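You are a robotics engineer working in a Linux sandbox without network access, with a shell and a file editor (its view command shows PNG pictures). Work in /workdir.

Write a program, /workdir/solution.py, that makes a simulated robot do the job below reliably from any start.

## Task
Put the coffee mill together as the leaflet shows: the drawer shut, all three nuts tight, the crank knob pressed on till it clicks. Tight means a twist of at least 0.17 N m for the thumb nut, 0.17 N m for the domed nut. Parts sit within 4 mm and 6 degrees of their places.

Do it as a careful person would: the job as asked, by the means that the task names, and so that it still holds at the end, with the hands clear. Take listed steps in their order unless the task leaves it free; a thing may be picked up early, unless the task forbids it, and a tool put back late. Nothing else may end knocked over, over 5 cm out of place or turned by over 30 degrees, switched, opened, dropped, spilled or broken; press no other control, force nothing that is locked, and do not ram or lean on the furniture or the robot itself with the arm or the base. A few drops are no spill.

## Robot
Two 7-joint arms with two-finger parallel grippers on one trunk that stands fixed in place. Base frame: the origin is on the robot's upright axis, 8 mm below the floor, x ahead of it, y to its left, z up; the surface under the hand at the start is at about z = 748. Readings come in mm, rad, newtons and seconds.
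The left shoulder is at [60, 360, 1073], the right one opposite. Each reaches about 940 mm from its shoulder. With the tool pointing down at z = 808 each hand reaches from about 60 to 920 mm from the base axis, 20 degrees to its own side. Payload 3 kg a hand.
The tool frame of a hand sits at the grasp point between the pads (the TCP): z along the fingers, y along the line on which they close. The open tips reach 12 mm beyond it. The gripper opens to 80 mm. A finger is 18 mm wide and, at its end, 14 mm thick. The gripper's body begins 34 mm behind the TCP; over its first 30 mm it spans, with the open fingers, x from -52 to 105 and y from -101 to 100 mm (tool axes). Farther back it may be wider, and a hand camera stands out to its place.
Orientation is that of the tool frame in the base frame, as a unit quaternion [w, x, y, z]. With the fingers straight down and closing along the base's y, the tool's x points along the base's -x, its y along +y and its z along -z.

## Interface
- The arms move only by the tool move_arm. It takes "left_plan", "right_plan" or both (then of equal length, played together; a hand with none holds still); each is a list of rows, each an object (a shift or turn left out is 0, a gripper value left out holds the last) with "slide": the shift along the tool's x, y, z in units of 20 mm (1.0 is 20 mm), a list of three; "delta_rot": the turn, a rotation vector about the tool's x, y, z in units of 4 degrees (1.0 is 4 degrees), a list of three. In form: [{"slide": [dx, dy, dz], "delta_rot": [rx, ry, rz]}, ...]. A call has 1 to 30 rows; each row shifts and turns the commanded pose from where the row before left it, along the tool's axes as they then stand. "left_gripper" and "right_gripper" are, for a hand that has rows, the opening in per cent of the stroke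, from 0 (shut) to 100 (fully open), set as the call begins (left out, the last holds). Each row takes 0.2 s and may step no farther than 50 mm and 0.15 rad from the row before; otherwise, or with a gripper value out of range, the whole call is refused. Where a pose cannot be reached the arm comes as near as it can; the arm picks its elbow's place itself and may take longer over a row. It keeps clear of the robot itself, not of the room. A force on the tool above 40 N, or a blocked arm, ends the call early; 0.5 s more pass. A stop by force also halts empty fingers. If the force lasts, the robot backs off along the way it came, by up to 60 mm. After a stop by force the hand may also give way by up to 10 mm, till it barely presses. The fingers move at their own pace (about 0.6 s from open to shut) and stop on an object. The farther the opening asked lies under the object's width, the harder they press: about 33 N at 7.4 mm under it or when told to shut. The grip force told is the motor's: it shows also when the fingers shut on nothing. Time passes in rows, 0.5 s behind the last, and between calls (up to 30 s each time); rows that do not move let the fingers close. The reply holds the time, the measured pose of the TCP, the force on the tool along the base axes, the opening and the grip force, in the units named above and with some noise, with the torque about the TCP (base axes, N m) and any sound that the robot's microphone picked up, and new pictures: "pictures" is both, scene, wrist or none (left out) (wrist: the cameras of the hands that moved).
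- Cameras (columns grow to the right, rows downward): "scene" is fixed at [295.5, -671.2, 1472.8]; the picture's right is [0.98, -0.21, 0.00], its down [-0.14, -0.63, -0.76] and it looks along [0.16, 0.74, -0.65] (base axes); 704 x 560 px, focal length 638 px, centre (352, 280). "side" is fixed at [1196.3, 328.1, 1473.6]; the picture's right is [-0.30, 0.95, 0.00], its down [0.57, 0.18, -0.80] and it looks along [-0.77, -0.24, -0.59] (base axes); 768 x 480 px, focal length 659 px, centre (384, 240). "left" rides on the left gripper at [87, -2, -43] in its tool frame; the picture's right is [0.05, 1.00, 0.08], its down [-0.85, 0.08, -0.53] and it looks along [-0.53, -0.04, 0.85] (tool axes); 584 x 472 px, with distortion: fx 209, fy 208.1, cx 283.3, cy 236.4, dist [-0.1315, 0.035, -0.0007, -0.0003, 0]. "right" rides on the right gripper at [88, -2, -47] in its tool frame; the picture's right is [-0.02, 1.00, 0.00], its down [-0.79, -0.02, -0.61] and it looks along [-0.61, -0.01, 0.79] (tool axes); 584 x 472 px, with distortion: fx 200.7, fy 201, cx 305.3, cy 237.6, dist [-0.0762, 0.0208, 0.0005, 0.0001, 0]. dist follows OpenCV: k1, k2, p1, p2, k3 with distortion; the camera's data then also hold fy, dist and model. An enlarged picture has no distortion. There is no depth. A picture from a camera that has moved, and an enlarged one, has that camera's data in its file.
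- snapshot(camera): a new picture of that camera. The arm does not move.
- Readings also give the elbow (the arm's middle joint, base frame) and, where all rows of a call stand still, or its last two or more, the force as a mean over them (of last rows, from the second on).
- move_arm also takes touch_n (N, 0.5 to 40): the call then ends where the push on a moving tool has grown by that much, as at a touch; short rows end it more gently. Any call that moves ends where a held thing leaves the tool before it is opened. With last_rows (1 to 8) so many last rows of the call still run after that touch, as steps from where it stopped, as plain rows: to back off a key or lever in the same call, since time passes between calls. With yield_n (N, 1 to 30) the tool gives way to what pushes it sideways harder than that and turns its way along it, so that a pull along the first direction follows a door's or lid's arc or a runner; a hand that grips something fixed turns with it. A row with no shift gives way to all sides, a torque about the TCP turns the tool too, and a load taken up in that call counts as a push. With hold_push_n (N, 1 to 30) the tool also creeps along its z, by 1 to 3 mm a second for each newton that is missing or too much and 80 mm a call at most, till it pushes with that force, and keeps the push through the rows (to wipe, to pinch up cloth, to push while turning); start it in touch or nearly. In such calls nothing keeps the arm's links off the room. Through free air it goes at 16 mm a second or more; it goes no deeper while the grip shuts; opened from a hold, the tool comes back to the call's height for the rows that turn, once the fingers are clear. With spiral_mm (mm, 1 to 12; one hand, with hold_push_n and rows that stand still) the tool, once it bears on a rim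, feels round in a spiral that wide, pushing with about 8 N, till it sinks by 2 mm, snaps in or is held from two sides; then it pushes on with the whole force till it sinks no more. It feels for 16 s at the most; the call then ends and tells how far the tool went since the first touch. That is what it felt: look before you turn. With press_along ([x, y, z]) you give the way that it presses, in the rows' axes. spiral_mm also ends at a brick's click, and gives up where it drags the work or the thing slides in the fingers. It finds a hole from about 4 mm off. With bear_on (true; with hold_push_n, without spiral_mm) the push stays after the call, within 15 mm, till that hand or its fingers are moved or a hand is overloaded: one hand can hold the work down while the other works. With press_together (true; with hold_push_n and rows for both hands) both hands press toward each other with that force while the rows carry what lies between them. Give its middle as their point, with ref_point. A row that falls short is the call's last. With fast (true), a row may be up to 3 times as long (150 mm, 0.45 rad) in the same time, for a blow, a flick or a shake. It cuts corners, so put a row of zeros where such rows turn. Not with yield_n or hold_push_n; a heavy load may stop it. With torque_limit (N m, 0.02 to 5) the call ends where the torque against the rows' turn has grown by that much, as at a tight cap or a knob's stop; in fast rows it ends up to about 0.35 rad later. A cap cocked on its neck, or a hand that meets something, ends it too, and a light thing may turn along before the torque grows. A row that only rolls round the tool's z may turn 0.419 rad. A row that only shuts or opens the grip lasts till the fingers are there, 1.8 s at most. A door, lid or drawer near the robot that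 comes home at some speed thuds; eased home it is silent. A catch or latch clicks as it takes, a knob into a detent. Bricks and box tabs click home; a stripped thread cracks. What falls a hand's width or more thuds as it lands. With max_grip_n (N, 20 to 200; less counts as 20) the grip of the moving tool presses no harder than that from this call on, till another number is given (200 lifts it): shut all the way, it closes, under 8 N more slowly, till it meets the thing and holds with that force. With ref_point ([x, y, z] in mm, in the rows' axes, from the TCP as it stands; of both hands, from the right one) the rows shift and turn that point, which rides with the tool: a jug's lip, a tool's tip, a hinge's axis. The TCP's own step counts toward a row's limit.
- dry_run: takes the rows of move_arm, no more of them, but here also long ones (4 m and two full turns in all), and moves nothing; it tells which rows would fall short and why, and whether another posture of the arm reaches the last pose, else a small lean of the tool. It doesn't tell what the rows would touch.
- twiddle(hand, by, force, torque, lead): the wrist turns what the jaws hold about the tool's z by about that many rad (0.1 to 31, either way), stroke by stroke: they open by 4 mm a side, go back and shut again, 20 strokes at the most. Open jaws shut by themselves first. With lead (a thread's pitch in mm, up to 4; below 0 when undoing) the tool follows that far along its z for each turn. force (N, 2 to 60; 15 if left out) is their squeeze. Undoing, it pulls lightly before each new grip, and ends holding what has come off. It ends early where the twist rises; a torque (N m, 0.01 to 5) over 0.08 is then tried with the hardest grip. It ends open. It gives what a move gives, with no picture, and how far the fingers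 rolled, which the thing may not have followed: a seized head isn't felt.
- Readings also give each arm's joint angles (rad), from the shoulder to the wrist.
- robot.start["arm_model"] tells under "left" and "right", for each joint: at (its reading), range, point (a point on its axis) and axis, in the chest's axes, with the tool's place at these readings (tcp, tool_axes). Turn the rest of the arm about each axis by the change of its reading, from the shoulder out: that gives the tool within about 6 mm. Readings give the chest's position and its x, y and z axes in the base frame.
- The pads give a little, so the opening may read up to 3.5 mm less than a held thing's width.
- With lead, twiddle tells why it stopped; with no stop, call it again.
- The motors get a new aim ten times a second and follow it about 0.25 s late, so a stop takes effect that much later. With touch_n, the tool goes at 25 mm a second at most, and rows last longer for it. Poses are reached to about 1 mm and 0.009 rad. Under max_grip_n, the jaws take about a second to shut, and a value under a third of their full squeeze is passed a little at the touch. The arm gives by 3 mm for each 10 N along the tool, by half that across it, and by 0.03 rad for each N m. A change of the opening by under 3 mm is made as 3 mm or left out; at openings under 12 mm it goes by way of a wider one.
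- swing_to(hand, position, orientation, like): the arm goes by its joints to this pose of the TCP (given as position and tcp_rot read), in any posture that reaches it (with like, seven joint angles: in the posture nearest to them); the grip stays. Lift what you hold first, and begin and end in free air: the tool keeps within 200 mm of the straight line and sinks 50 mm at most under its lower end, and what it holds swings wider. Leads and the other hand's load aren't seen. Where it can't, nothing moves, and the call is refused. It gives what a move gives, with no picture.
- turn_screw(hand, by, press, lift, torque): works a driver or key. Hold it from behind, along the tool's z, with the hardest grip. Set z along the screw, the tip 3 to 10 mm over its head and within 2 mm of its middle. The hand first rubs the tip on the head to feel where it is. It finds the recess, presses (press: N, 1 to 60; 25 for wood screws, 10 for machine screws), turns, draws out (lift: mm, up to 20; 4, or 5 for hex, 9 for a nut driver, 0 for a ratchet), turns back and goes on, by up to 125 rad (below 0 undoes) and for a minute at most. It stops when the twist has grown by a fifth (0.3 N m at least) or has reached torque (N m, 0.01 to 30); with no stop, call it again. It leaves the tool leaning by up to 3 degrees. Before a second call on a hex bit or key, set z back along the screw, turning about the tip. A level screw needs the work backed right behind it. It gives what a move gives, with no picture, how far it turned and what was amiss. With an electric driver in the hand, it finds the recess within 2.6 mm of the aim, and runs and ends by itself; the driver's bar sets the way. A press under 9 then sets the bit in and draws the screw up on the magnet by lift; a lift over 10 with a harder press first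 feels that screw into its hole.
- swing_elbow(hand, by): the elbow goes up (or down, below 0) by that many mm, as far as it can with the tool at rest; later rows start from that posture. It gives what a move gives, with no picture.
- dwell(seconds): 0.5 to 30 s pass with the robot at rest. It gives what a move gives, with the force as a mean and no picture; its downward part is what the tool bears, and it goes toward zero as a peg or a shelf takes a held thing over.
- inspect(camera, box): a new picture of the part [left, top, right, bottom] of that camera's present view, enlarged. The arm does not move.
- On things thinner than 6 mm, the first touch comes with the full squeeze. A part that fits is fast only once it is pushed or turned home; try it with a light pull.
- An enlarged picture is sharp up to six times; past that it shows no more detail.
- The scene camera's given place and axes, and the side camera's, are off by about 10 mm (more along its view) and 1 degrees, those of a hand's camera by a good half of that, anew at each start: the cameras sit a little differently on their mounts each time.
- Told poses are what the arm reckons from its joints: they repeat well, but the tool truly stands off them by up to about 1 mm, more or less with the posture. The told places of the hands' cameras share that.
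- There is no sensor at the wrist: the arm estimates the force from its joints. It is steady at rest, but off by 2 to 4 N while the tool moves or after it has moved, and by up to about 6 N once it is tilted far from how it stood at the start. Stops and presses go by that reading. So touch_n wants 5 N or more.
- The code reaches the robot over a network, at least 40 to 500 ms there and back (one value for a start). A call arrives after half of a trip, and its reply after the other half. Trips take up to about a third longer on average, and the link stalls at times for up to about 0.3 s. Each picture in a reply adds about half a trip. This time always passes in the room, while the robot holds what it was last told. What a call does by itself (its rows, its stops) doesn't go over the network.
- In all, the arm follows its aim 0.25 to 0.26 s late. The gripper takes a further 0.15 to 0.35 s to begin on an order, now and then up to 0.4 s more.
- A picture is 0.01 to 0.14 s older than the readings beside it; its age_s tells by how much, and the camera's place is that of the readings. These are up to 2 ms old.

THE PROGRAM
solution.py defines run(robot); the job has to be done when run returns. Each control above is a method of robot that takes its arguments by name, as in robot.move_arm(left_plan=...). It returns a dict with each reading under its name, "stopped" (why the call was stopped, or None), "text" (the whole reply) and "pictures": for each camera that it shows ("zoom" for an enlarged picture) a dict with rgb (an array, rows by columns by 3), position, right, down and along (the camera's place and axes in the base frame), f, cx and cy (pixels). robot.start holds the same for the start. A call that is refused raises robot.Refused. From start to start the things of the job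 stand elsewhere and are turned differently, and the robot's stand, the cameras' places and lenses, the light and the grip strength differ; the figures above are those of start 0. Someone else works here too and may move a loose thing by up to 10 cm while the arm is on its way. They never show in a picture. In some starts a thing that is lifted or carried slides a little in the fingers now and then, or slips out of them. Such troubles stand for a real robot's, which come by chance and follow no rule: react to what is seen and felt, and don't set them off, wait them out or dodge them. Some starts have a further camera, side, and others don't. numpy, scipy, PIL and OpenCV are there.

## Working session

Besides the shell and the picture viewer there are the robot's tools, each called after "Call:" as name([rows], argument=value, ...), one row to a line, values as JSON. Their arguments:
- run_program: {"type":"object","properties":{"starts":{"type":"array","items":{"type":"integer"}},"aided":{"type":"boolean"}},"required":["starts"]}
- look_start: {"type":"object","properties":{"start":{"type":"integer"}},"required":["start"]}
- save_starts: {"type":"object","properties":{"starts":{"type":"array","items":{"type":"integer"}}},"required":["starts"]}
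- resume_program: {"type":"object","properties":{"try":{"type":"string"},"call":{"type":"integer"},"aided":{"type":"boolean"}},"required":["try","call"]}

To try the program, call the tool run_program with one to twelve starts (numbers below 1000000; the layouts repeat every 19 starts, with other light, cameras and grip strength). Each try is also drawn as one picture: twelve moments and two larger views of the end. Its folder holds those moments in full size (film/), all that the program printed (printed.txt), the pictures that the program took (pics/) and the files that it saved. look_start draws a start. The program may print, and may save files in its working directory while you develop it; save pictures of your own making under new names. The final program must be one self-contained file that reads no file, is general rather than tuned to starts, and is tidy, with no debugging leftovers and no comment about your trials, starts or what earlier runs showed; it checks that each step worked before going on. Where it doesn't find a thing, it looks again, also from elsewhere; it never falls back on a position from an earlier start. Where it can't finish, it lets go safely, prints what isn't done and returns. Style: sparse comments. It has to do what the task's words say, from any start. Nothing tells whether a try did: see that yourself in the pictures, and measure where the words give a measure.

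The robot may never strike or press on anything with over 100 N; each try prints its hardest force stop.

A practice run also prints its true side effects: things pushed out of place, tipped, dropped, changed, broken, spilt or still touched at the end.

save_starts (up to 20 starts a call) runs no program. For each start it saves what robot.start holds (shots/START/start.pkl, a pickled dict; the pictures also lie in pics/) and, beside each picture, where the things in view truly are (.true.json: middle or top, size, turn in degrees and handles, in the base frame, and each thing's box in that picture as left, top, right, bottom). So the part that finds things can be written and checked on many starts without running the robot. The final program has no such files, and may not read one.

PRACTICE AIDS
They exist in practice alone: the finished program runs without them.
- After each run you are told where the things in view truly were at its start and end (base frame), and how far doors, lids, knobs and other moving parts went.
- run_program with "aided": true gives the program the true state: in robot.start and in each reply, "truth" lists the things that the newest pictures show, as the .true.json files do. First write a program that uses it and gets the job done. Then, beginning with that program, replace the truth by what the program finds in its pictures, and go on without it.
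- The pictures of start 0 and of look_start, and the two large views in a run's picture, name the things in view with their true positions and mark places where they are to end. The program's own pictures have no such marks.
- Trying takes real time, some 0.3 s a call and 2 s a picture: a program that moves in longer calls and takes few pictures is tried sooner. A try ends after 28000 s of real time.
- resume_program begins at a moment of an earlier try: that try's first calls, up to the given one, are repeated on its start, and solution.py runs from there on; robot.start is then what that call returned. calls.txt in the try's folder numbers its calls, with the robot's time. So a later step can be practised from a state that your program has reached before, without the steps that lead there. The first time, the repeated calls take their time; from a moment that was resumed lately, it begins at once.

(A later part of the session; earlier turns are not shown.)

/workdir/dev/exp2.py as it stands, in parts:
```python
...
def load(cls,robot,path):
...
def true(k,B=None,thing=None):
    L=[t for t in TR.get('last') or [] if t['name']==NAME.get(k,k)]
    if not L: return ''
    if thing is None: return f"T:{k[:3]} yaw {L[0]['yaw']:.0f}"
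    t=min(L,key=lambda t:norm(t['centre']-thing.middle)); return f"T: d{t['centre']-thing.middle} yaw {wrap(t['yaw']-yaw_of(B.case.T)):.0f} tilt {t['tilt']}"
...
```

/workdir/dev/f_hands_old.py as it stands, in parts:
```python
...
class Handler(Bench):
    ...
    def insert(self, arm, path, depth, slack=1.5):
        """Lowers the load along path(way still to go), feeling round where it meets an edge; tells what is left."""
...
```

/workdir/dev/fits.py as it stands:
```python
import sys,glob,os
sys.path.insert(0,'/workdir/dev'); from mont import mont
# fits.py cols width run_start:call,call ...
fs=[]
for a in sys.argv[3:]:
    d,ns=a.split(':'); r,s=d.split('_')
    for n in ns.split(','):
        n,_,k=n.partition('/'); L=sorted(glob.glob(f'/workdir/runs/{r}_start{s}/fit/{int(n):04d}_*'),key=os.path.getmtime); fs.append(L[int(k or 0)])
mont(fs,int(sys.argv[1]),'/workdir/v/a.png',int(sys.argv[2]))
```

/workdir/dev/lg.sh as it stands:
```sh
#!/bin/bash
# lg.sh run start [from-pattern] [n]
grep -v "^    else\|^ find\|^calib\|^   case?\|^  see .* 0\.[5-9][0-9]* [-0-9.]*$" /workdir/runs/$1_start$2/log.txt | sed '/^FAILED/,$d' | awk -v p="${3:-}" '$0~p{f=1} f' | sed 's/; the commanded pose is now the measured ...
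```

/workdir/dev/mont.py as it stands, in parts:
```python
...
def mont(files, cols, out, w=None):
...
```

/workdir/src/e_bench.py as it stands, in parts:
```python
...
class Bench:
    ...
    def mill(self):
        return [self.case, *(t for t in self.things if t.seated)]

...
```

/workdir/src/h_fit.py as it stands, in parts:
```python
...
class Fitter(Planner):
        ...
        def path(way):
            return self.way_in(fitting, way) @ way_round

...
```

Call:
run_program(starts=[1,10,8,18], aided=true)

```text
start 1: the program ran to its end; ended at 1307 s after 810 calls; force stops 3, the hardest at 43 N; side effects: none; picture: runs/030_start1/film.png
truly, at the start (base frame, mm): mill case middle [610.0, 125.0, 822.0], turned -95.0 degrees; grounds drawer middle [584.0, 478.0, 766.0], turned -170.0 degrees; burr ring middle [789.0, 188.0, 759.0], turned -124.0 degrees; burr spindle middle [560.0, 317.0, 811.0], turned 86.0 degrees; bean hopper middle [445.0, 126.0, 766.0], turned -29.0 degrees; bridge bar middle [718.0, -79.0, 760.0], turned -87.0 degrees; half lid middle [542.0, -227.0, 755.0], turned 30.0 degrees; half lid middle [477.0, -8.0, 755.0], turned 3.0 degrees; spacer sleeve middle [771.0, 118.0, 749.0], turned -163.0 degrees; setting ring middle [461.0, -62.0, 747.0], turned 29.0 degrees; crank arm middle [779.0, -23.0, 755.0], turned -57.0 degrees; thumb nut middle [565.0, -37.0, 749.0], turned 109.0 degrees; thumb nut middle [426.0, 237.0, 749.0], turned 125.0 degrees; domed nut middle [716.0, -251.0, 752.0], turned -141.0 degrees; crank knob middle [457.0, -261.0, 757.0], turned -90.0 degrees; parts rest middle [692.0, -81.0, 750.0], turned -87.0 degrees
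truly, at the end (base frame, mm): mill case middle [613.0, 126.0, 822.0], turned -94.0 degrees; grounds drawer middle [592.0, 128.0, 777.0], turned -94.0 degrees; burr ring middle [613.0, 127.0, 831.0], turned -144.0 degrees; burr spindle middle [613.0, 126.0, 863.0], turned 75.0 degrees; bean hopper middle [613.0, 126.0, 858.0], turned -1.0 degrees; bridge bar middle [613.0, 126.0, 885.0], turned -95.0 degrees; half lid middle [643.0, 124.0, 887.0], turned -95.0 degrees; half lid middle [582.0, 129.0, 887.0], turned 85.0 degrees; spacer sleeve middle [613.0, 126.0, 895.0], turned 108.0 degrees; setting ring middle [613.0, 126.0, 906.0], turned 77.0 degrees; crank arm middle [607.0, 87.0, 922.0], turned -99.0 degrees; thumb nut middle [608.0, 69.0, 895.0], turned -149.0 degrees; thumb nut middle [617.0, 183.0, 895.0], turned -146.0 degrees; domed nut middle [613.0, 126.0, 929.0], turned 179.0 degrees; crank knob middle [600.0, 44.0, 937.0], turned -114.0 degrees; parts rest middle [692.0, -81.0, 750.0], turned -87.0 degrees

start 10: the program ran to its end; ended at 1300 s after 774 calls; force stops 0; side effects: wj mill knob is still touched; picture: runs/030_start10/film.png
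truly, at the start (base frame, mm): mill case middle [610.0, 307.0, 818.0], turned -96.0 degrees; grounds drawer middle [424.0, 190.0, 762.0], turned -76.0 degrees; burr ring middle [732.0, 356.0, 755.0], turned -127.0 degrees; burr spindle middle [689.0, 601.0, 807.0], turned -71.0 degrees; bean hopper middle [423.0, 573.0, 762.0], turned -100.0 degrees; bridge bar middle [649.0, 42.0, 756.0], turned -83.0 degrees; half lid middle [516.0, -67.0, 751.0], turned 69.0 degrees; half lid middle [765.0, 89.0, 751.0], turned -111.0 degrees; spacer sleeve middle [679.0, 183.0, 745.0], turned 91.0 degrees; setting ring middle [802.0, -57.0, 743.0], turned -8.0 degrees; crank arm middle [748.0, -77.0, 751.0], turned -59.0 degrees; thumb nut middle [617.0, 144.0, 745.0], turned -26.0 degrees; thumb nut middle [597.0, -140.0, 745.0], turned 8.0 degrees; domed nut middle [704.0, -127.0, 748.0], turned 112.0 degrees; crank knob middle [419.0, 45.0, 753.0], turned 147.0 degrees; parts rest middle [623.0, 39.0, 746.0], turned -83.0 degrees
truly, at the end (base frame, mm): mill case middle [612.0, 307.0, 818.0], turned -97.0 degrees; grounds drawer middle [592.0, 310.0, 773.0], turned -97.0 degrees; burr ring middle [613.0, 307.0, 828.0], turned -58.0 degrees; burr spindle middle [612.0, 307.0, 860.0], turned -104.0 degrees; bean hopper middle [613.0, 307.0, 855.0], turned -138.0 degrees; bridge bar middle [613.0, 307.0, 882.0], turned -97.0 degrees; half lid middle [643.0, 303.0, 884.0], turned -97.0 degrees; half lid middle [582.0, 311.0, 884.0], turned 83.0 degrees; spacer sleeve middle [612.0, 307.0, 892.0], turned 148.0 degrees; setting ring middle [612.0, 307.0, 903.0], turned 78.0 degrees; crank arm middle [606.0, 267.0, 919.0], turned -99.0 degrees; thumb nut middle [606.0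, 250.0, 892.0], turned 35.0 degrees; thumb nut middle [619.0, 364.0, 892.0], turned -141.0 degrees; domed nut middle [612.0, 307.0, 927.0], turned 160.0 degrees; crank knob middle [603.0, 222.0, 961.0], turned 130.0 degrees; parts rest middle [623.0, 39.0, 746.0], turned -83.0 degrees

start 8: the program ran to its end; ended at 1051 s after 565 calls; force stops 0; side effects: none; picture: runs/030_start8/film.png
truly, at the start (base frame, mm): mill case middle [712.0, 65.0, 814.0], turned 97.0 degrees; grounds drawer middle [416.0, 50.0, 756.0], turned 7.0 degrees; burr ring middle [609.0, 284.0, 748.0], turned 140.0 degrees; burr spindle middle [388.0, 272.0, 803.0], turned 132.0 degrees; bean hopper middle [497.0, 243.0, 756.0], turned 43.0 degrees; bridge bar middle [728.0, -148.0, 750.0], turned -73.0 degrees; half lid middle [705.0, -371.0, 744.0], turned -11.0 degrees; half lid middle [892.0, -157.0, 744.0], turned -33.0 degrees; spacer sleeve middle [597.0, -222.0, 739.0], turned 23.0 degrees; setting ring middle [834.0, -345.0, 736.0], turned -91.0 degrees; crank arm middle [562.0, -394.0, 745.0], turned -155.0 degrees; thumb nut middle [590.0, -138.0, 739.0], turned 133.0 degrees; thumb nut middle [631.0, -42.0, 739.0], turned 71.0 degrees; domed nut middle [500.0, -347.0, 742.0], turned -131.0 degrees; crank knob middle [474.0, -195.0, 746.0], turned 175.0 degrees; spindle holder middle [646.0, 207.0, 744.0], turned -76.0 degrees
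truly, at the end (base frame, mm): mill case middle [635.0, 68.0, 814.0], turned -38.0 degrees; grounds drawer middle [621.0, 51.0, 767.0], turned -38.0 degrees; burr ring middle [635.0, 68.0, 824.0], turned 103.0 degrees; burr spindle middle [635.0, 68.0, 858.0], turned 94.0 degrees; bean hopper middle [635.0, 68.0, 852.0], turned 34.0 degrees; bridge bar middle [635.0, 68.0, 881.0], turned -38.0 degrees; half lid middle [654.0, 91.0, 889.0], turned -45.0 degrees; half lid middle [892.0, -157.0, 744.0], turned -33.0 degrees; spacer sleeve middle [597.0, -222.0, 739.0], turned 23.0 degrees; setting ring middle [834.0, -345.0, 736.0], turned -91.0 degrees; crank arm middle [562.0, -394.0, 745.0], turned -155.0 degrees; thumb nut middle [588.0, 105.0, 891.0], turned -43.0 degrees; thumb nut middle [682.0, 31.0, 891.0], turned -49.0 degrees; domed nut middle [500.0, -347.0, 742.0], turned -131.0 degrees; crank knob middle [474.0, -195.0, 746.0], turned 175.0 degrees; spindle holder middle [646.0, 207.0, 744.0], turned -76.0 degrees

start 18: the program ran to its end; ended at 1035 s after 546 calls; force stops 0; side effects: none; picture: runs/030_start18/film.png
truly, at the start (base frame, mm): mill case middle [558.0, -43.0, 823.0], turned -99.0 degrees; grounds drawer middle [521.0, 179.0, 767.0], turned -8.0 degrees; burr ring middle [682.0, 195.0, 760.0], turned -99.0 degrees; burr spindle middle [787.0, 26.0, 812.0], turned -91.0 degrees; bean hopper middle [646.0, 347.0, 767.0], turned 69.0 degrees; bridge bar middle [586.0, -279.0, 761.0], turned -129.0 degrees; half lid middle [388.0, -25.0, 755.0], turned 16.0 degrees; half lid middle [472.0, -422.0, 755.0], turned -76.0 degrees; spacer sleeve middle [346.0, -296.0, 750.0], turned 128.0 degrees; setting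 ring middle [713.0, -62.0, 747.0], turned -38.0 degrees; crank arm middle [697.0, -172.0, 756.0], turned 170.0 degrees; thumb nut middle [348.0, -180.0, 750.0], turned -75.0 degrees; thumb nut middle [401.0, 113.0, 750.0], turned -111.0 degrees; domed nut middle [682.0, -348.0, 753.0], turned -43.0 degrees; crank knob middle [332.0, -130.0, 757.0], turned 171.0 degrees; parts rest middle [566.0, -263.0, 750.0], turned -129.0 degrees
truly, at the end (base frame, mm): mill case middle [567.0, -45.0, 823.0], turned -97.0 degrees; grounds drawer middle [546.0, -42.0, 778.0], turned -97.0 degrees; burr ring middle [567.0, -45.0, 833.0], turned -91.0 degrees; burr spindle middle [566.0, -45.0, 865.0], turned -180.0 degrees; bean hopper middle [567.0, -45.0, 860.0], turned 59.0 degrees; bridge bar middle [567.0, -45.0, 888.0], turned -96.0 degrees; half lid middle [537.0, -42.0, 890.0], turned 83.0 degrees; half lid middle [598.0, -48.0, 890.0], turned -96.0 degrees; spacer sleeve middle [567.0, -45.0, 898.0], turned -147.0 degrees; setting ring middle [567.0, -45.0, 909.0], turned 180.0 degrees; crank arm middle [697.0, -172.0, 756.0], turned 170.0 degrees; thumb nut middle [560.0, -103.0, 898.0], turned -171.0 degrees; thumb nut middle [574.0, 13.0, 898.0], turned 120.0 degrees; domed nut middle [682.0, -348.0, 753.0], turned -43.0 degrees; crank knob middle [332.0, -130.0, 757.0], turned 171.0 degrees; spindle holder middle [720.0, 60.0, 755.0], turned -112.0 degrees
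```

```bash
cd /workdir; dev/lg.sh 030 1 "take sleeve" 150 | grep -v "^  mill.* 0\.[5-9][0-9]*$\|bias\|stroke 84 .*False\|elbow\|out of reach" | cut -c1-170
```

```text
take sleeve left 6.6 lean 15 open 14 t=776 n=476
  width 14.9 15.5 25.7 z -0.7
  inhand [ 0.38  0.22 -0.59] yaw -0.2 tilt 0.1 0.52 14.9 vs grip [-0.19  0.13  1.85] yaw 0.7 tilt 0.1
  host [-0.08  0.35 52.34] yaw -0.1 tilt 0.1 [ -0.31  0.52 192.34] [(-94, 0.66), (-95, 0.66), (-93, 0.66), (-106, 0.58), (-91, 0.62), (-22, 0.51)] T:spi yaw 86
  inhand [ 0.18 -0.24  0.5 ] yaw 0.2 tilt 0.1 0.52 14.9 vs grip [-0.26 -0.13  1.32] yaw 0.5 tilt 0.1
  down to 11.69 [-0.76  0.23] [ 0.1 -1.8  1.3] t=816 n=498
  peck 1.6 [0.45 0.  ] [-0.06 -0.55] 0.0 [ 2.8 -5.9  2.9]
  down to -0.81 [-0.05 -0.39] [ 2.5 -4.4  3.3] t=821 n=500
  over sleeve [ -0.22  0.54 145.69] yaw 44.9 tilt 0.3 [0.7, 0.7] T: d[-0.39  1.08 -0.07] yaw -160 tilt 0
 mounted sleeve [-0.56  0.08  0.26] t=825 n=506
== saved 506 (4, None) t=825 n=506
take setting ring left 1.0 lean 0 open 14 t=825 n=506
  width 35.1 36.2 25.6 z 0.4
  inhand [-0.04 -0.1  -0.1 ] yaw 0.3 tilt 0.1 0.49 35.1 vs grip [0.4  0.07 0.38] yaw 0.9 tilt 0.2
  host [-0.08  0.35 52.33] yaw 2.0 tilt 0.1 [ -0.22  0.57 192.33] [(-93, 0.68), (-93, 0.68), (-92, 0.68), (-94, 0.67), (-69, 0.51), (-65, 0.49)] T:spi yaw 85
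  inhand [ 0.06 -0.1  0.02] yaw -0.1 tilt 0.1 0.5 35.1 vs grip [ 0.47 -0.04  0.36] yaw 1.0 tilt 0.2
  down to -0.26 [-0.37  0.12] [-1.  -1.5  4.2] t=861 n=530
  over setting ring [ -0.44  -0.02 160.51] yaw 3.7 tilt 0.7 [0.55, 0.54] T: d[ 0.01  0.6  -1.38] yaw -177 tilt 0
 mounted setting ring [0.68 0.59 0.67] t=866 n=536
== saved 536 (3, None) t=866 n=536
carry crank to [576.  -63.76 743.05] yaw -90.0 tilt 0.0
take crank right 6.9 lean 15 open 14 t=866 n=536
  width 6.7 5.8 26.1 z -0.2
  inhand [0.24 0.39 0.77] yaw -0.7 tilt 1.5 0.62 6.7 vs grip [1.57 0.16 0.88] yaw 0.7 tilt 1.2
  set down [-0.48  0.82  0.71] yaw -0.3 tilt 0.1
take crank right 1.0 lean 0 open 14 t=899 n=554
  width 20.2 20.0 25.9 z -0.0
  inhand [0.28 0.49 0.56] yaw -0.6 tilt 0.3 0.7 20.2 vs grip [ 0.  -0.29 -0.77] yaw 0.8 tilt 0.6
  mill [-0.2  -0.14  0.24] yaw 0.0 tilt 0.0 0.48
  host [-0.08  0.35 52.31] yaw -14.7 tilt 0.2 [  0.19  0.66 192.31] [(-93, 0.52), (-110, 0.53), (-81, 0.5), (-120, 0.48), (-62, 0.42), (-46, 0.44)] T:spi yaw 86
  inhand [ 0.06 -0.02 -0.34] yaw 0.1 tilt 0.1 0.68 20.2 vs grip [ 0.07 -0.24 -0.44] yaw 0.8 tilt 0.6
  down to 7.99 [-0.68 -0.14] [ 2.4 -0.9  0.3] t=930 n=575
  peck -0.4 [0.45 0.  ] [ 0.19 -0.02] 0.0 [1.8 2.7 4.4]
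  peck 0.0 [-0.3  0.45] [-0.35  0.38] 7.0 [1.3 0.8 3.6]
  peck -0.6 [ 0.  -0.6] [-0.16 -0.38] -7.0 [0.9 1.6 6.4]
  peck -0.6 [0.9 0. ] [0.51 0.1 ] 0.0 [2.8 3.7 5.7]
  peck 0.1 [-1.05  0.15] [-0.59  0.3 ] 7.0 [3.6 1.3 4. ]
  peck -0.8 [0.45 0.6 ] [0.75 0.75] -7.0 [1.1 2.  3.6]
  peck -0.5 [ 0.75 -0.6 ] [ 0.76 -0.08] 0.0 [0.8 1.3 5.5]
  peck 0.0 [-0.75 -0.6 ] [-0.07 -0.31] 7.0 [ 0.2 -1.4  4.8]
row 2 steps farther than a row can; nothing moved; trying again
!! TROUBLE t=944 n=584 mount>put_on>lower>go>follow>rows>g>call>_answer
  inhand [-0.48  0.09 -0.32] yaw 0.3 tilt 3.7 0.71 20.2 vs grip [ 0.51 -0.33 -0.1 ] yaw 0.4 tilt 3.2
  mill [-0.29 -0.18  0.16] yaw 0.1 tilt 0.0 0.48
  host [-0.08  0.35 52.32] yaw -0.2 tilt 0.1 [  0.1  0.65 192.32] [(-105, 0.57), (-125, 0.5), (-95, 0.58), (-139, 0.4), (-80, 0.54), (-68, 0.5)] T:spi yaw 86
  inhand [-0.11 -0.06  0.52] yaw -0.2 tilt 0.2 0.7 20.2 vs grip [ 0.46 -0.26 -0.62] yaw 0.6 tilt 3.3
  down to -0.02 [-0.34 -0.02] [2.4 1.2 3.2] t=960 n=596
  over crank [ -0.91  0.47 167.09] yaw 0.3 tilt 5.0 [0.66, 0.66] T: d[0.05 0.1  0.41] yaw 1 tilt 6
 mounted crank [0.09 0.98 5.03] t=966 n=602
== saved 602 (2, None) t=966 n=602
take domed nut right 1.0 lean 0 open 14 t=966 n=602
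  width 19.9 20.4 26.0 z 0.1
  inhand [ 0.22 -0.1  -0.33] yaw 0.1 tilt 0.1 0.64 19.9 vs grip [-0.52 -0.36  0.01] yaw -0.2 tilt 0.2
  host [-0.08  0.35 52.29] yaw 0.0 tilt 0.1 [  0.08  0.45 192.29] [(-95, 0.65), (-105, 0.61), (-82, 0.61), (-122, 0.59), (-65, 0.57), (-49, 0.56)] T:spi yaw 86
  inhand [0.08 0.06 0.33] yaw 0.2 tilt 0.2 0.63 19.9 vs grip [-0.57 -0.31 -0.32] yaw -0.3 tilt 0.0
  down to 4.89 [-0.86  0.07] [2.1 1.5 1. ] t=994 n=623
  over domed nut [ -0.4  0.17 182.29] yaw 179.6 tilt 0.1 [0.66, 0.66] T: d[ 0.44 -0.49  0.44] yaw -21 tilt 0
 mounted domed nut [5.  0.54 0.11] t=998 n=629
== saved 629 (2, 15) t=998 n=629
  come over [ -0.65  -0.08 183.09] yaw 179.6 tilt 0.2 0.66
  post ((0.22899874321572763), (0.1455543073014071)) [ 2.2  0.5 -1.1]
  > 1146.6 left stopped in row 10 (left hand): the torque grew by the amount asked
  stroke 38 -0.5 19.1 [ 1.3 -1.9  1.4] 0.03 True
  > 1149.9 left stopped in row 4 (left hand): the torque grew by the amount asked
  stroke 3 -0.5 19.1 [ 0.9 -3.4  2.7] -0.07 True
  stroke 30 -0.5 19.5 [ 0.  -2.7  1.2] -0.06 False
  over domed nut [ -0.14  0.32 177.63] yaw -0.2 tilt 0.4 [0.64, 0.64, 0.64] T: d[-0.26  0.36 -0.85] yaw -98 tilt 0
  crank [ -0.69  0.71 167.11] yaw -14.0 tilt 5.0 0.55 T:cra yaw -110 T:spi yaw 64 T:set yaw 67 T:cas yaw -94
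  come over [ -0.13  0.31 177.74] yaw 1.7 tilt 0.4 0.66
  crank [ -0.94  0.31 167.05] yaw -0.4 tilt 5.0 0.65 T:cra yaw -96 T:spi yaw 79 T:set yaw 81 T:cas yaw -94
== saved 727 (1, None) t=1185 n=727
take knob right 5.6 lean 37 open 14 t=1185 n=727
  width 28.1 28.4 26.4 z -0.1
  inhand [-0.07  0.1  -0.09] yaw -0.6 tilt 1.0 0.69 28.1 vs grip [-0.42 -0.47  0.08] yaw -0.1 tilt 1.2
  mill [ 0.09 -0.07  0.07] yaw 0.1 tilt 0.0 0.4
  inhand [-0.12  0.09  0.25] yaw -0.1 tilt 0.1 0.68 28.1 vs grip [-0.5  -0.42 -0.19] yaw 0.0 tilt 1.2
  down to 2.42 [0.19 0.2 ] [ 1.6  0.3 -0.5] t=1218 n=750
  over knob [ 82.31  -2.01 175.62] yaw 164.6 tilt 1.2 [0.7, 0.7] T: d[ 0.61 -0.22  0.04] yaw -14 tilt 0
 mounted knob [2.41 0.56 1.22] t=1223 n=756
== saved 756 (1, 13) t=1223 n=756
  come over [ 82.66  -2.12 175.75] yaw 164.6 tilt 0.1 0.64
  pressed 14 [ 0.74 -0.15  2.53] [0.9 0.1 2.5]
  > 1238.4 right heard: snap
  pressed 22 [ 0.74 -1.25  1.23] [ 1.1 -0.2  4.1]
  pressed 29 [ 1.34 -0.75  1.73] [ 1.6 -1.6  4.2]
  > 1246.9 right stopped in row 20 (right hand): the force on the tool passed its limit at 41 N (the readings are from after the stop)
  pressed 36 [ 3.64 -2.05  1.23] [ 1.8 -1.8  5.7]
  over knob [ 83.05  -3.67 174.85] yaw 0.0 tilt 0.2 [0.67, 0.67] T: d[ 0.38 -0.4  -0.2 ] yaw -16 tilt 0
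the knob has not clicked on; trying again
!! TROUBLE t=1250 n=772 press
```

View /workdir/runs/030_start1/film.png

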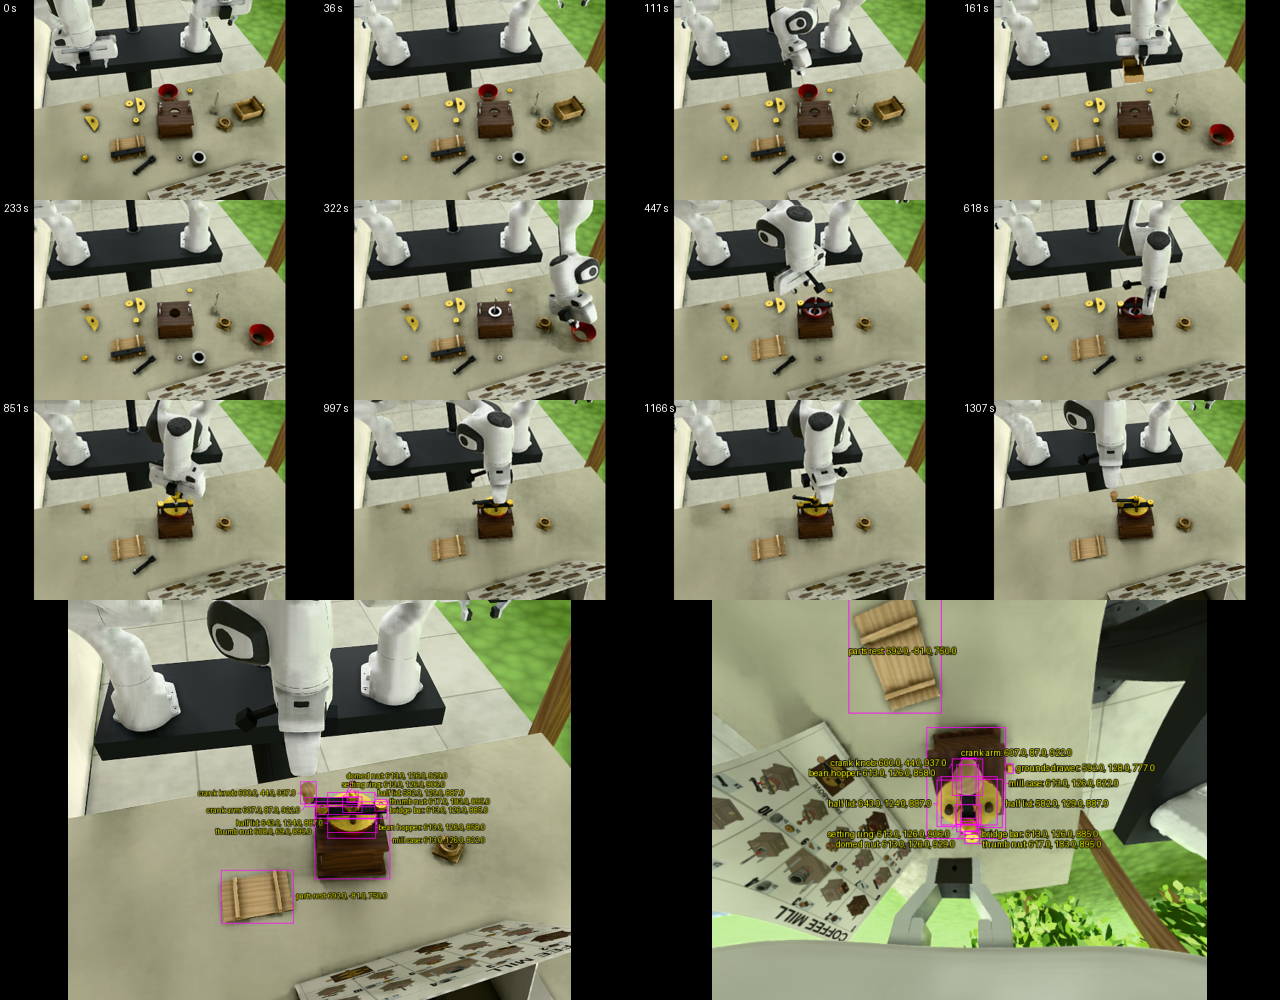

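```bash
cd /workdir && cat > dev/l2.sh <<'E'
#!/bin/bash
# terse log: l2.sh run start from n
/workdir/dev/lg.sh $1 $2 "$3" 2000 | grep -v "^  mill.* 0\.[5-9][0-9]*$\|bias\|stroke [0-9]* .*False\|elbow\|out of reach, appr\|^== saved\|^  width\|torque grew" | cut -c1-${5:-150} | head -${4:-50}
E
chmod +x dev/l2.sh; echo 10; dev/l2.sh 030 10 "take domed" 34; echo 8; dev/l2.sh 030 8 "take lid" 45
```

```text
10
take domed nut left 4.3 lean 15 open 14 t=934 n=562
  inhand [-0.15 -0.03 -0.69] yaw 0.1 tilt 0.0 0.67 19.8 vs grip [-1.16  0.14  1.65] yaw -0.4 tilt 0.1
  host [ 0.34 -0.13 53.12] yaw 135.3 tilt 0.2 [ -0.1  -0.25 193.12] [(-7, 0.67), (-22, 0.67), (9, 0.67), (-37, 0.67), (23, 0.68), (38, 0.68)] 
  inhand [-0.1  0.03  1.  ] yaw 0.2 tilt 0.1 0.64 19.8 vs grip [-1.3  0.18  0.65] yaw -0.6 tilt 0.1
  down to 11.1 [-0.23  0.25] [-0.8  0.4  1.8] t=965 n=584
  peck 0.07 [0.45 0.  ] [-0.43 -0.55] 0.0 [1.3 0.6 7.3]
  peck 2.98 [-0.75  0.  ] [-0.99  0.14] 0.0 [-1.  -0.2 -0.5]
  down to 6.42 [-1.71  0.04] [1.1 0.8 0.8] t=970 n=587
  over domed nut [ -0.18  0.55 184.77] yaw 90.2 tilt 0.1 [0.66, 0.34] 
 mounted domed nut [6.24 0.79 0.12] t=976 n=593
  come over [ -0.69  0.17 185.49] yaw 90.2 tilt 0.5 0.66
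  post ((2.3124320355010193), (0.19001721612119987)) [-1.4 -1.2  0.2]
  stroke 19 -0.5 19.4 [ 0.1 -1.2 -0.8] 0.02 True
  stroke 21 -0.5 19.4 [ 2.2 -0.7 -0.6] 0.25 True
  over domed nut [ -0.2  -0.32 179.18] yaw -0.1 tilt 0.2 [0.65, 0.65, 0.65] 
  crank [ -0.73  -0.33 169.49] yaw -14.8 tilt 5.1 0.5  
  come over [  0.07  -0.06 178.86] yaw 4.8 tilt 0.1 0.67
  crank [ -0.59  -0.36 169.55] yaw -0.3 tilt 5.1 0.55  
take knob left 5.7 lean 37 open 14 t=1187 n=697
  inhand [-0.28  0.2  0.14] yaw -0.2 tilt 1.0 0.71 28.3 vs grip [-0.21  0.23  0.01] yaw 0.4 tilt 0.9
  mill [ 3.95 -0.6  -0.05] yaw 0.9 tilt 0.0 0.28
the mill is not where it was; trying again
!! TROUBLE t=1210 n=714 mount>put_on>line_up>sight_mill
  inhand [-0.31  0.18  0.05] yaw -0.2 tilt 0.2 0.71 28.3 vs grip [-0.06  0.32 -0.2 ] yaw 0.6 tilt 1.0
  mill [ 4.89 -0.38 -0.46] yaw 1.0 tilt 0.0 0.28
the mill is not where it was; trying again
!! TROUBLE t=1240 n=734 mount>put_on>line_up>sight_mill
  inhand [-0.02 -0.13 -0.  ] yaw -0.1 tilt 0.1 0.71 28.3 vs grip [-0.08  0.16 -0.18] yaw 0.7 tilt 1.1
  mill [ 3.38 -0.97  0.98] yaw 0.8 tilt 0.0 0.27
the mill is not where it was; trying again
!! TROUBLE t=1270 n=754 mount>put_on>line_up>sight_mill
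  inhand [ 0.09  0.26 -0.06] yaw -0.1 tilt 0.2 0.7 28.3 vs grip [-0.03  0.38 -0.14] yaw 0.8 tilt 0.9
  mill [ 4.93 -0.3  -0.65] yaw 1.0 tilt 0.0 0.28
the mill is not where it was; trying again
8
take lid right 1.0 lean 0 open 14 t=932 n=500
  inhand [ 0.2  0.09 -0.41] yaw -0.5 tilt 0.7 0.67 11.9 vs grip [0.14 0.04 0.18] yaw 0.4 tilt 0.9
  inhand [ 0.29 -0.08  0.24] yaw -0.0 tilt 0.3 0.71 11.9 vs grip [ 0.34 -0.24 -0.19] yaw 0.4 tilt 1.1
  down to 11.61 [-1.38  0.01] [0.7 2.  1.3] t=967 n=521
  peck -0.36 [0.45 0.  ] [ 0.64 -0.13] 0.0 [-0.5  1.7  6.2]
  peck 0.19 [-0.45  0.  ] [ 0.53 -0.1 ] 1.5 [-0.3 -0.1  6.1]
  peck 0.0 [-0.15  0.45] [0.94 0.22] -1.5 [-1.  -0.1  3.3]
  peck 0.08 [-0.3  -0.45] [ 1.01 -0.19] 0.0 [ 0.2 -0.2  3.5]
  peck 0.52 [-0.75  0.3 ] [-0.39  0.65] 1.5 [-0.2 -1.8  5.5]
  peck 0.54 [ 0.15 -0.6 ] [ 0.53 -0.76] -1.5 [-0.1 -1.6  3.5]
  peck 0.36 [0.45 0.6 ] [1.02 0.88] 0.0 [0.2 0.7 3.8]
  peck 0.7 [-0.75 -0.45] [-0.09 -0.44] 1.5 [0.  0.  1.6]
  peck 1.07 [-1.05  0.45] [-0.57  0.3 ] -1.5 [-0.4  0.  4.2]
  peck 0.74 [0.15 0.75] [0.77 0.5 ] 0.0 [-0.1  0.8  4.3]
  peck 0.79 [-1.05 -0.45] [-0.22 -0.16] 1.5 [-1.9  1.3  4.1]
  peck 0.59 [1.5 0. ] [ 1.81 -0.49] -1.5 [-2.4  1.9  3.5]
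  peck 1.17 [-0.45 -1.05] [ 0.17 -0.53] 0.0 [-1.3  0.1  4.4]
  peck 0.57 [ 1.05 -0.75] [ 1.88 -0.61] 1.5 [-0.6  1.9  3.5]
  peck 1.13 [-0.6  1.05] [0.23 0.89] -1.5 [-2.7  0.7  3.9]
  peck 1.3 [-1.5  -0.45] [-1.02 -0.32] 0.0 [-1.4 -0.5  1.9]
  peck 1.34 [-1.5  0.6] [-0.99  0.51] 1.5 [-1.3 -0.7  3.4]
  peck 0.89 [1.5  0.45] [2.49 0.19] -1.5 [0.7 1.4 2.2]
  peck 1.14 [ 0.15 -1.2 ] [ 0.91 -1.12] 0.0 [ 0.3 -0.1  2.8]
  peck 1.39 [-1.05 -1.05] [-0.08 -1.  ] 1.5 [-1.  0.2  4.1]
  peck 1.06 [0.15 0.3 ] [ 1.03 -0.28] -1.5 [-0.9 -1.7  3.6]
  peck 1.77 [-1.95  0.  ] [-1.15  0.37] 0.0 [-0.8  1.4  4. ]
  down to 7.14 [-2.18  0.02] [-0.7 -0.8  1.1] t=1011 n=544
  peck -0.54 [0. 0.] [ 0.37 -0.23] 0.0 [0.3 0.  5.8]
  peck -0.22 [-0.45  0.  ] [-0.56  0.49] 1.5 [-1.3  0.9  6.4]
  peck -0.2 [0.45 0.3 ] [0.87 0.12] -1.5 [0.1 2.  6.6]
  peck -0.06 [-0.3  -0.45] [ 0.3  -0.18] 0.0 [-1.2 -1.6  4. ]
  peck 0.5 [-0.9  -0.15] [-0.34  0.28] 1.5 [-0.7 -1.4  6.7]
  peck 0.39 [0.15 0.6 ] [0.36 0.4 ] -1.5 [ 0.7 -0.7  3.8]
  peck 0.22 [ 0.9  -0.45] [ 1.11 -0.02] 0.0 [-0.8  2.3  4.3]
  peck 0.4 [ 0.15 -0.75] [ 0.64 -0.56] 1.5 [ 0.6 -0.7  3.1]
  peck 0.56 [-1.2  0.3] [-0.62  0.36] -1.5 [-1.  -0.4  5.1]
  over lid [  0.38  -1.01 144.9 ] yaw -0.6 tilt 2.5 [0.38, 0.34] T: d[-0.08 -0.85 -0.83] yaw -7 tilt 25
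 mounted lid [6.68 1.08 2.49] t=1034 n=559
the lid is not in its place; trying again
!! TROUBLE t=1034 n=559 mount
take lid left 1.6 lean 2 open 14 t=1040 n=562
  see lid [630.37  68.04 888.84] yaw -44.8 tilt 18.1 0.42 0.0
the lid is not where it was; trying again
!! TROUBLE t=1050 n=565 mount>put_on>fetch>take
```

```bash
cd /workdir && for s in 1 10 8 18; do echo "== $s"; grep -B1 TROUBLE runs/030_start$s/log.txt | grep -v "^--" | paste - - | cut -c1-170; done; for s in 1 10 18; do dev/l2.sh 030 $s "take lid" 200 | sed '/take sleeve/,$d' | grep "down to\|mounted\|peck" | cut -c1-60; done;  python3 dev/fits.py 3 520 030_10:714,734 030_8:517,518,559/1,565
```

```text
== 1
the left arm stopped: stopped in row 11 (left hand): the held thing left the tool; the commanded pose is now the measured one; trying again	!! TROUBLE t=731 n=440 mount>p
row 2 steps farther than a row can; nothing moved; trying again	!! TROUBLE t=944 n=584 mount>put_on>lower>go>follow>rows>g>call>_answer
the knob has not clicked on; trying again	!! TROUBLE t=1250 n=772 press
the knob has not clicked on; trying again	!! TROUBLE t=1279 n=791 press
the knob has not clicked on; trying again	!! TROUBLE t=1307 n=810 press
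== 10
the drawer did not go in; trying again	!! TROUBLE t=175 n=116 mount>put_on
the mill is not where it was; trying again	!! TROUBLE t=1210 n=714 mount>put_on>line_up>sight_mill
the mill is not where it was; trying again	!! TROUBLE t=1240 n=734 mount>put_on>line_up>sight_mill
the mill is not where it was; trying again	!! TROUBLE t=1270 n=754 mount>put_on>line_up>sight_mill
the mill is not where it was; trying again	!! TROUBLE t=1299 n=774 mount>put_on>line_up>sight_mill
== 8
the hopper has slipped; trying again	!! TROUBLE t=455 n=256 mount>put_on>line_up>check_hold
the left arm stopped: stopped in row 5 (left hand): the held thing left the tool; the commanded pose is now the measured one; trying again	!! TROUBLE t=587 n=336 mount>pu
the thumb nut is not tight; trying again	!! TROUBLE t=746 n=410 tighten
the lid is not in its place; trying again	!! TROUBLE t=1034 n=559 mount
the lid is not where it was; trying again	!! TROUBLE t=1050 n=565 mount>put_on>fetch>take
== 18
found no way to take the crank; trying again	!! TROUBLE t=1017 n=537 mount>put_on>fetch>detour
found no way to take the crank; trying again	!! TROUBLE t=1024 n=540 mount>put_on>fetch>detour
found no way to take the crank; trying again	!! TROUBLE t=1028 n=542 mount>put_on>fetch>detour
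found no way to take the crank; trying again	!! TROUBLE t=1031 n=544 mount>put_on>fetch>detour
found no way to take the crank; trying again	!! TROUBLE t=1034 n=546 mount>put_on>fetch>detour
  down to 0.16 [-0.38  0.12] [1.9 0.5 4. ] t=699 n=422
 mounted lid [0.16 0.62 1.05] t=704 n=428
  down to -0.03 [-0.1  0.6] [2.  1.5 3.7] t=771 n=470
 mounted lid [-0.31  0.54  1.39] t=776 n=476
  down to 0.98 [-0.21  0.  ] [-0.8 -0.4 -1.6] t=739 n=428
 mounted lid [0.51 0.5  0.2 ] t=744 n=434
  down to 0.66 [0.13 0.04] [ 0.1 -1.1 -0.3] t=778 n=456
 mounted lid [0.24 0.6  0.5 ] t=783 n=462
 mounted drawer [55.85  3.84  4.22] t=237 n=136
  down to 0.44 [-0.47 -0.41] [ 2.1 -0.3  0. ] t=307 n=171
 mounted ring [0.44 0.29 0.2 ] t=312 n=177
  down to -0.38 [-0.25  1.38] [ 0.3 -0.5 -0.3] t=351 n=198
 mounted spindle [0.04 0.47 0.32] t=357 n=204
  down to 0.43 [-0.28  0.02] [ 1.7 -0.2  1.5] t=393 n=226
 mounted hopper [0.19 0.53 0.42] t=399 n=232
  down to 4.71 [-0.43 -0.62] [-1.6 -1.2 -1.1] t=437 n=252
 mounted bridge [0.61 0.58 0.59] t=443 n=258
  down to 7.37 [-0.04 -0.22] [ 0.2 -1.6  0.2] t=483 n=281
 mounted thumb nut [7.56 0.48 0.46] t=488 n=287
  down to 7.61 [0.1  0.29] [-1.2  0.  -0.9] t=652 n=353
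 mounted thumb nut [7.35 0.31 0.6 ] t=657 n=359
  down to 1.76 [ 0.01 -0.01] [-1.7 -0.9  0. ] t=812 n=422
 mounted lid [1.62 0.93 0.48] t=817 n=428
  down to 1.08 [0.28 0.31] [-0.2 -1.3  0.7] t=853 n=449
 mounted lid [1.43 1.62 0.35] t=858 n=455Traceback (most recent call last):
  File "/workdir/dev/fits.py", line 8, in <module>
    n,_,k=n.partition('/'); L=sorted(glob.glob(f'/workdir/runs/{r}_start{s}/fit/{int(n):04d}_*'),key=os.path.getmtime); fs.append(L[int(k or 0)])
                                                                                                                                  ~^^^^^^^^^^^^^
IndexError: list index out of range
```

View /workdir/v/a.png

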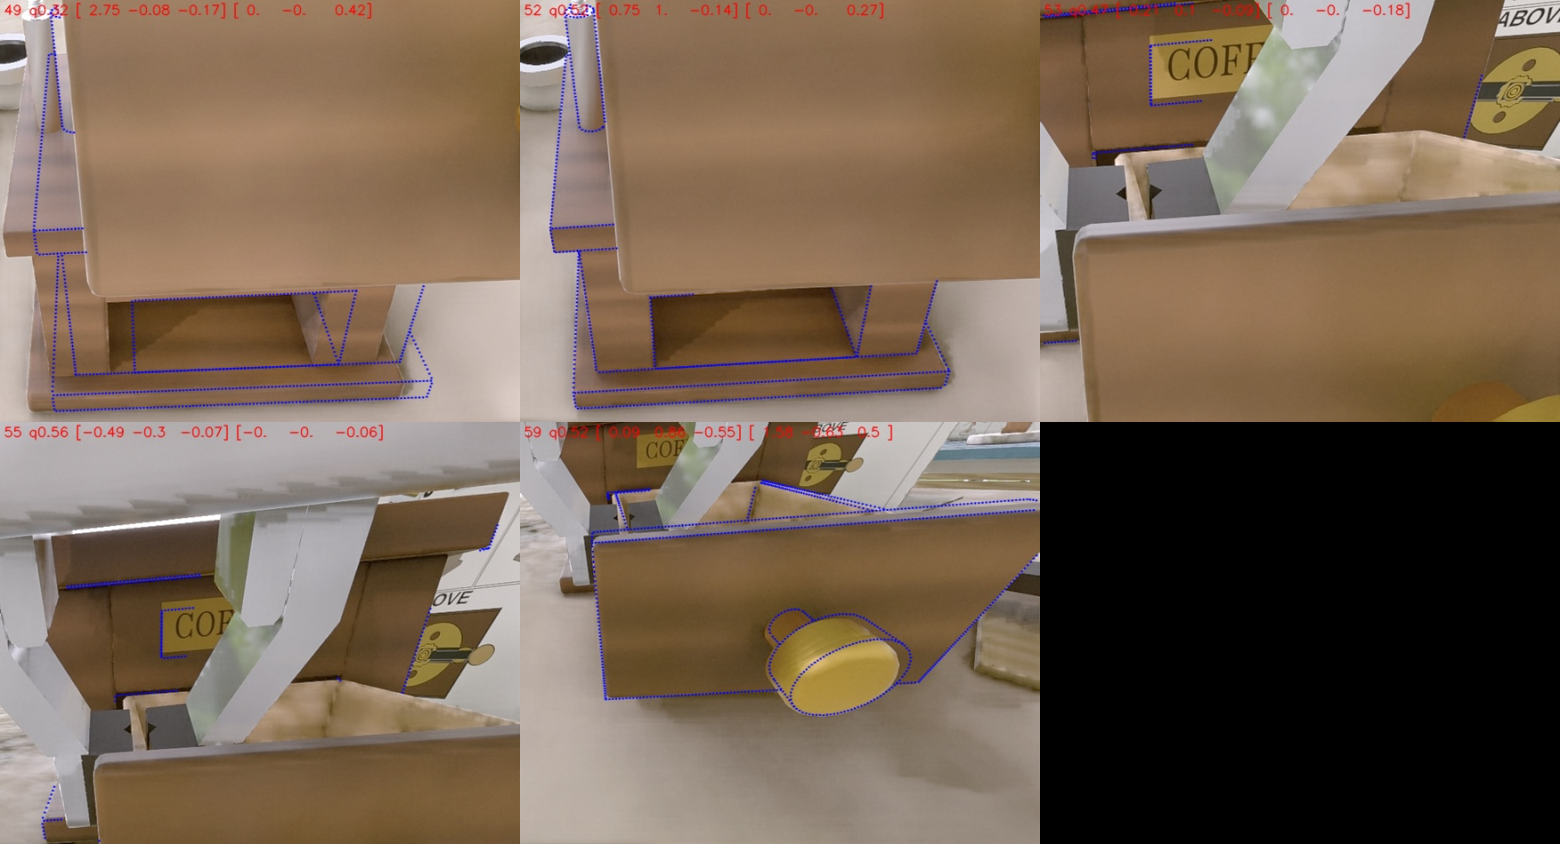

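```bash
cd /workdir && cat > dev/fits.py <<'E'
import sys,glob,os
sys.path.insert(0,'/workdir/dev'); from mont import mont
# fits.py cols width run_start:call,call/k ...
fs=[]
for a in sys.argv[3:]:
    d,ns=a.split(':'); r,s=d.split('_')
    for n in ns.split(','):
        n,_,k=n.partition('/'); n=int(n); L=[]
        while not L: L=sorted(glob.glob(f'/workdir/runs/{r}_start{s}/fit/{n:04d}_*'),key=os.path.getmtime); n-=1
        fs.append(L[min(int(k or 0),len(L)-1)])
print([os.path.basename(f) for f in fs])
mont(fs,int(sys.argv[1]),'/workdir/v/a.png',int(sys.argv[2]))
E
python3 dev/fits.py 3 480 030_10:714 030_8:516,517,518,559/1,565
```

```text
['0714_13.jpg', '0516_54.jpg', '0517_55.jpg', '0517_55.jpg', '0559_57.jpg', '0565_59.jpg']
```

View /workdir/v/a.png

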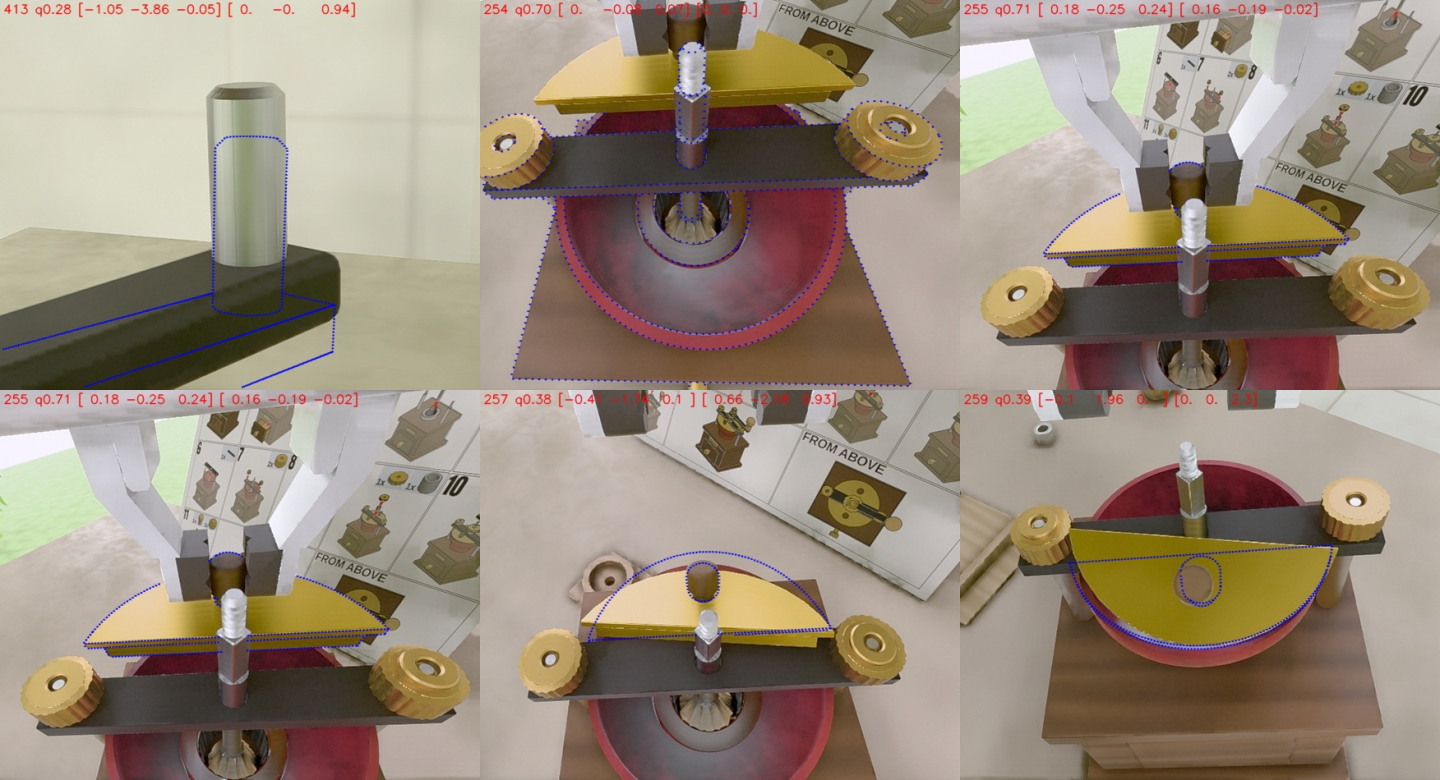

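```bash
cd /workdir && grep -B4 -A9 "hopper has slipped" runs/030_start8/log.txt | grep -v "elbow\|reach\|bias" | cut -c1-190; echo; grep -B5 -A8 "TROUBLE t=587" runs/030_start8/log.txt | grep -v "elbow\|reach\|bias"| cut -c1-190; echo; grep -B9 -A7 "TROUBLE t=746" runs/030_start8/log.txt | cut -c1-150; echo;  grep -B4 -A4 "TROUBLE t=731" runs/030_start1/log.txt | cut -c1-190; python3 - <<'E'
import glob,json,collections
C=collections.Counter(); S=set()
for f in glob.glob('/workdir/shots/*/pics/*.true.json'):
    s=f.split('/')[3]; d=json.load(open(f)); d=d if isinstance(d,list) else d['things']
    for t in d:
        if t.get('tilt',0)>3: S.add((t['name'],int(t['tilt']),s))
print(len(glob.glob('/workdir/shots/*')),collections.Counter((a,b) for a,b,c in S))
E
```

```text
  see hopper [497.12 243.03 731.51] yaw 121.9 tilt 0.0 0.67 0.0
  see hopper [496.9  242.92 731.49] yaw 121.4 tilt 0.0 0.65 0.0
  width 3.7 4.7 43.7 z 0.1
  inhand [-0.8  -0.62 -0.6 ] yaw -1.3 tilt 1.4 0.32 3.1 vs grip [-1.44  1.14  1.94] yaw 0.3 tilt 1.8
the hopper has slipped; trying again
!! TROUBLE t=455 n=256 mount>put_on>line_up>check_hold
carry hopper to [444.   160.   731.33] yaw 105.0 tilt 0.0
  inhand [-0.96 -0.74 -0.34] yaw -0.7 tilt 1.3 0.42 3.1 vs grip [-0.7   0.78  1.74] yaw -0.2 tilt 1.5
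  set down [ 0.69 -0.52  0.63] yaw -0.1 tilt 0.9
take hopper right 8.4 lean 33 open 14 t=476 n=266
  see hopper [442.16 161.19 731.34] yaw 105.0 tilt 0.0 0.67 0.0
  see hopper [442.25 161.4  731.39] yaw 105.4 tilt 0.0 0.68 0.0
  width 3.7 4.7 44.1 z 0.3
  inhand [ 0.13 -0.17 -0.19] yaw -0.5 tilt 1.5 0.56 3.7 vs grip [-0.5   0.39  1.37] yaw 0.3 tilt 2.1

  see thumb nut [ 456.92 -103.16  731.83] yaw -93.0 tilt 0.0 0.61 -0.33
  width 21.8 22.3 43.8 z 0.2
   > 586.9 left stopped in row 5 (left hand): the held thing left the tool; the commanded pose is now the measured one
the left arm stopped: stopped in row 5 (left hand): the held thing left the tool; the commanded pose is now the measured one; trying again
!! TROUBLE t=587 n=336 mount>put_on>line_up>travel>fly>go
 find thumb nut [([561.0, -83.0], 0.57), ([561.0, -84.0], 0.52), ([562.0, -92.0], 0.37)]
take thumb nut right 1.0 lean 0 open 14 t=594 n=346
  see thumb nut [560.47 -85.48 731.82] yaw 77.0 tilt 0.0 0.46 -0.15
  see thumb nut [560.74 -84.96 729.87] yaw 76.9 tilt 0.8 0.58 -0.18
  width 21.8 22.3 43.9 z -2.3
  inhand [-0.14  0.1   0.54] yaw -0.3 tilt 2.5 0.38 21.8 vs grip [ 0.74  0.02 -0.59] yaw -0.4 tilt 2.4
  mill [ 0.03 -0.27 -0.02] yaw 0.0 tilt 0.0 0.67

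   stroke 60 -0.7 21.8 [-0.5 -1.6  0.2] -0.11 False
   stroke 260 -0.7 22.4 [-1.7  0.5  1.1] 0.05 False
   stroke 60 -0.7 21.8 [1.  1.3 4. ] 0.05 False
   stroke 260 -0.7 22.4 [ 0.  -0.3 -0.2] -0.01 False
   stroke 60 -0.7 21.8 [-1.6  0.6  1.5] -0.06 False
   stroke 260 -0.7 22.1 [1.  0.4 0.5] 0.15 False
  mill [ 0.44 -0.01 -0.22] yaw -0.3 tilt 0.0 0.66
  over thumb nut [ 59.76   0.22 150.03] yaw -180.0 tilt 0.7 [0.66, 0.66, 0.66] T: d[-0.34 -0.41  2.71] yaw -11 tilt 180
the thumb nut is not tight; trying again
!! TROUBLE t=746 n=410 tighten
  mill [0.21 0.33 0.03] yaw -0.1 tilt 0.0 0.69
  mill [-0.03 -0.07  0.07] yaw 0.1 tilt 0.0 0.69
  come over [ 59.72   0.11 149.84] yaw -180.0 tilt 0.7 0.66
   stroke 260 0 21.8 [-5.1  0.3  1.7] 0.16 False
   > 770.1 right stopped in row 4 (right hand): the torque grew by the amount asked; the commanded pose is now the measured one
   stroke 4 -0.7 21.8 [ 1.5  0.3 -1.3] -0.12 True
   > 773.3 right stopped in row 5 (right hand): the torque grew by the amount asked; the commanded pose is now the measured one

  see lid [478.64 -39.1  743.07] yaw 3.1 tilt 0.0 0.72 0.0
  width 11.5 11.6 25.8 z -0.0
   > 731.1 left heard: thud | stopped in row 11 (left hand): the held thing left the tool; the commanded pose is now the measured one
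the left arm stopped: stopped in row 11 (left hand): the held thing left the tool; the commanded pose is now the measured one; trying again
!! TROUBLE t=731 n=440 mount>put_on>line_up>travel>fly>go
 find lid [([513.0, -29.0], 0.65)]
take lid right 1.7 lean 0 open 14 t=737 n=450
  see lid [514.05 -28.83 747.13] yaw 53.2 tilt 6.6 0.72 0.0
  see lid [513.83 -28.88 747.15] yaw 53.7 tilt 6.6 0.66 0.0
40 Counter({('crank knob', 79): 34, ('spindle holder', 180): 4, ('crank arm', 6): 2})
```

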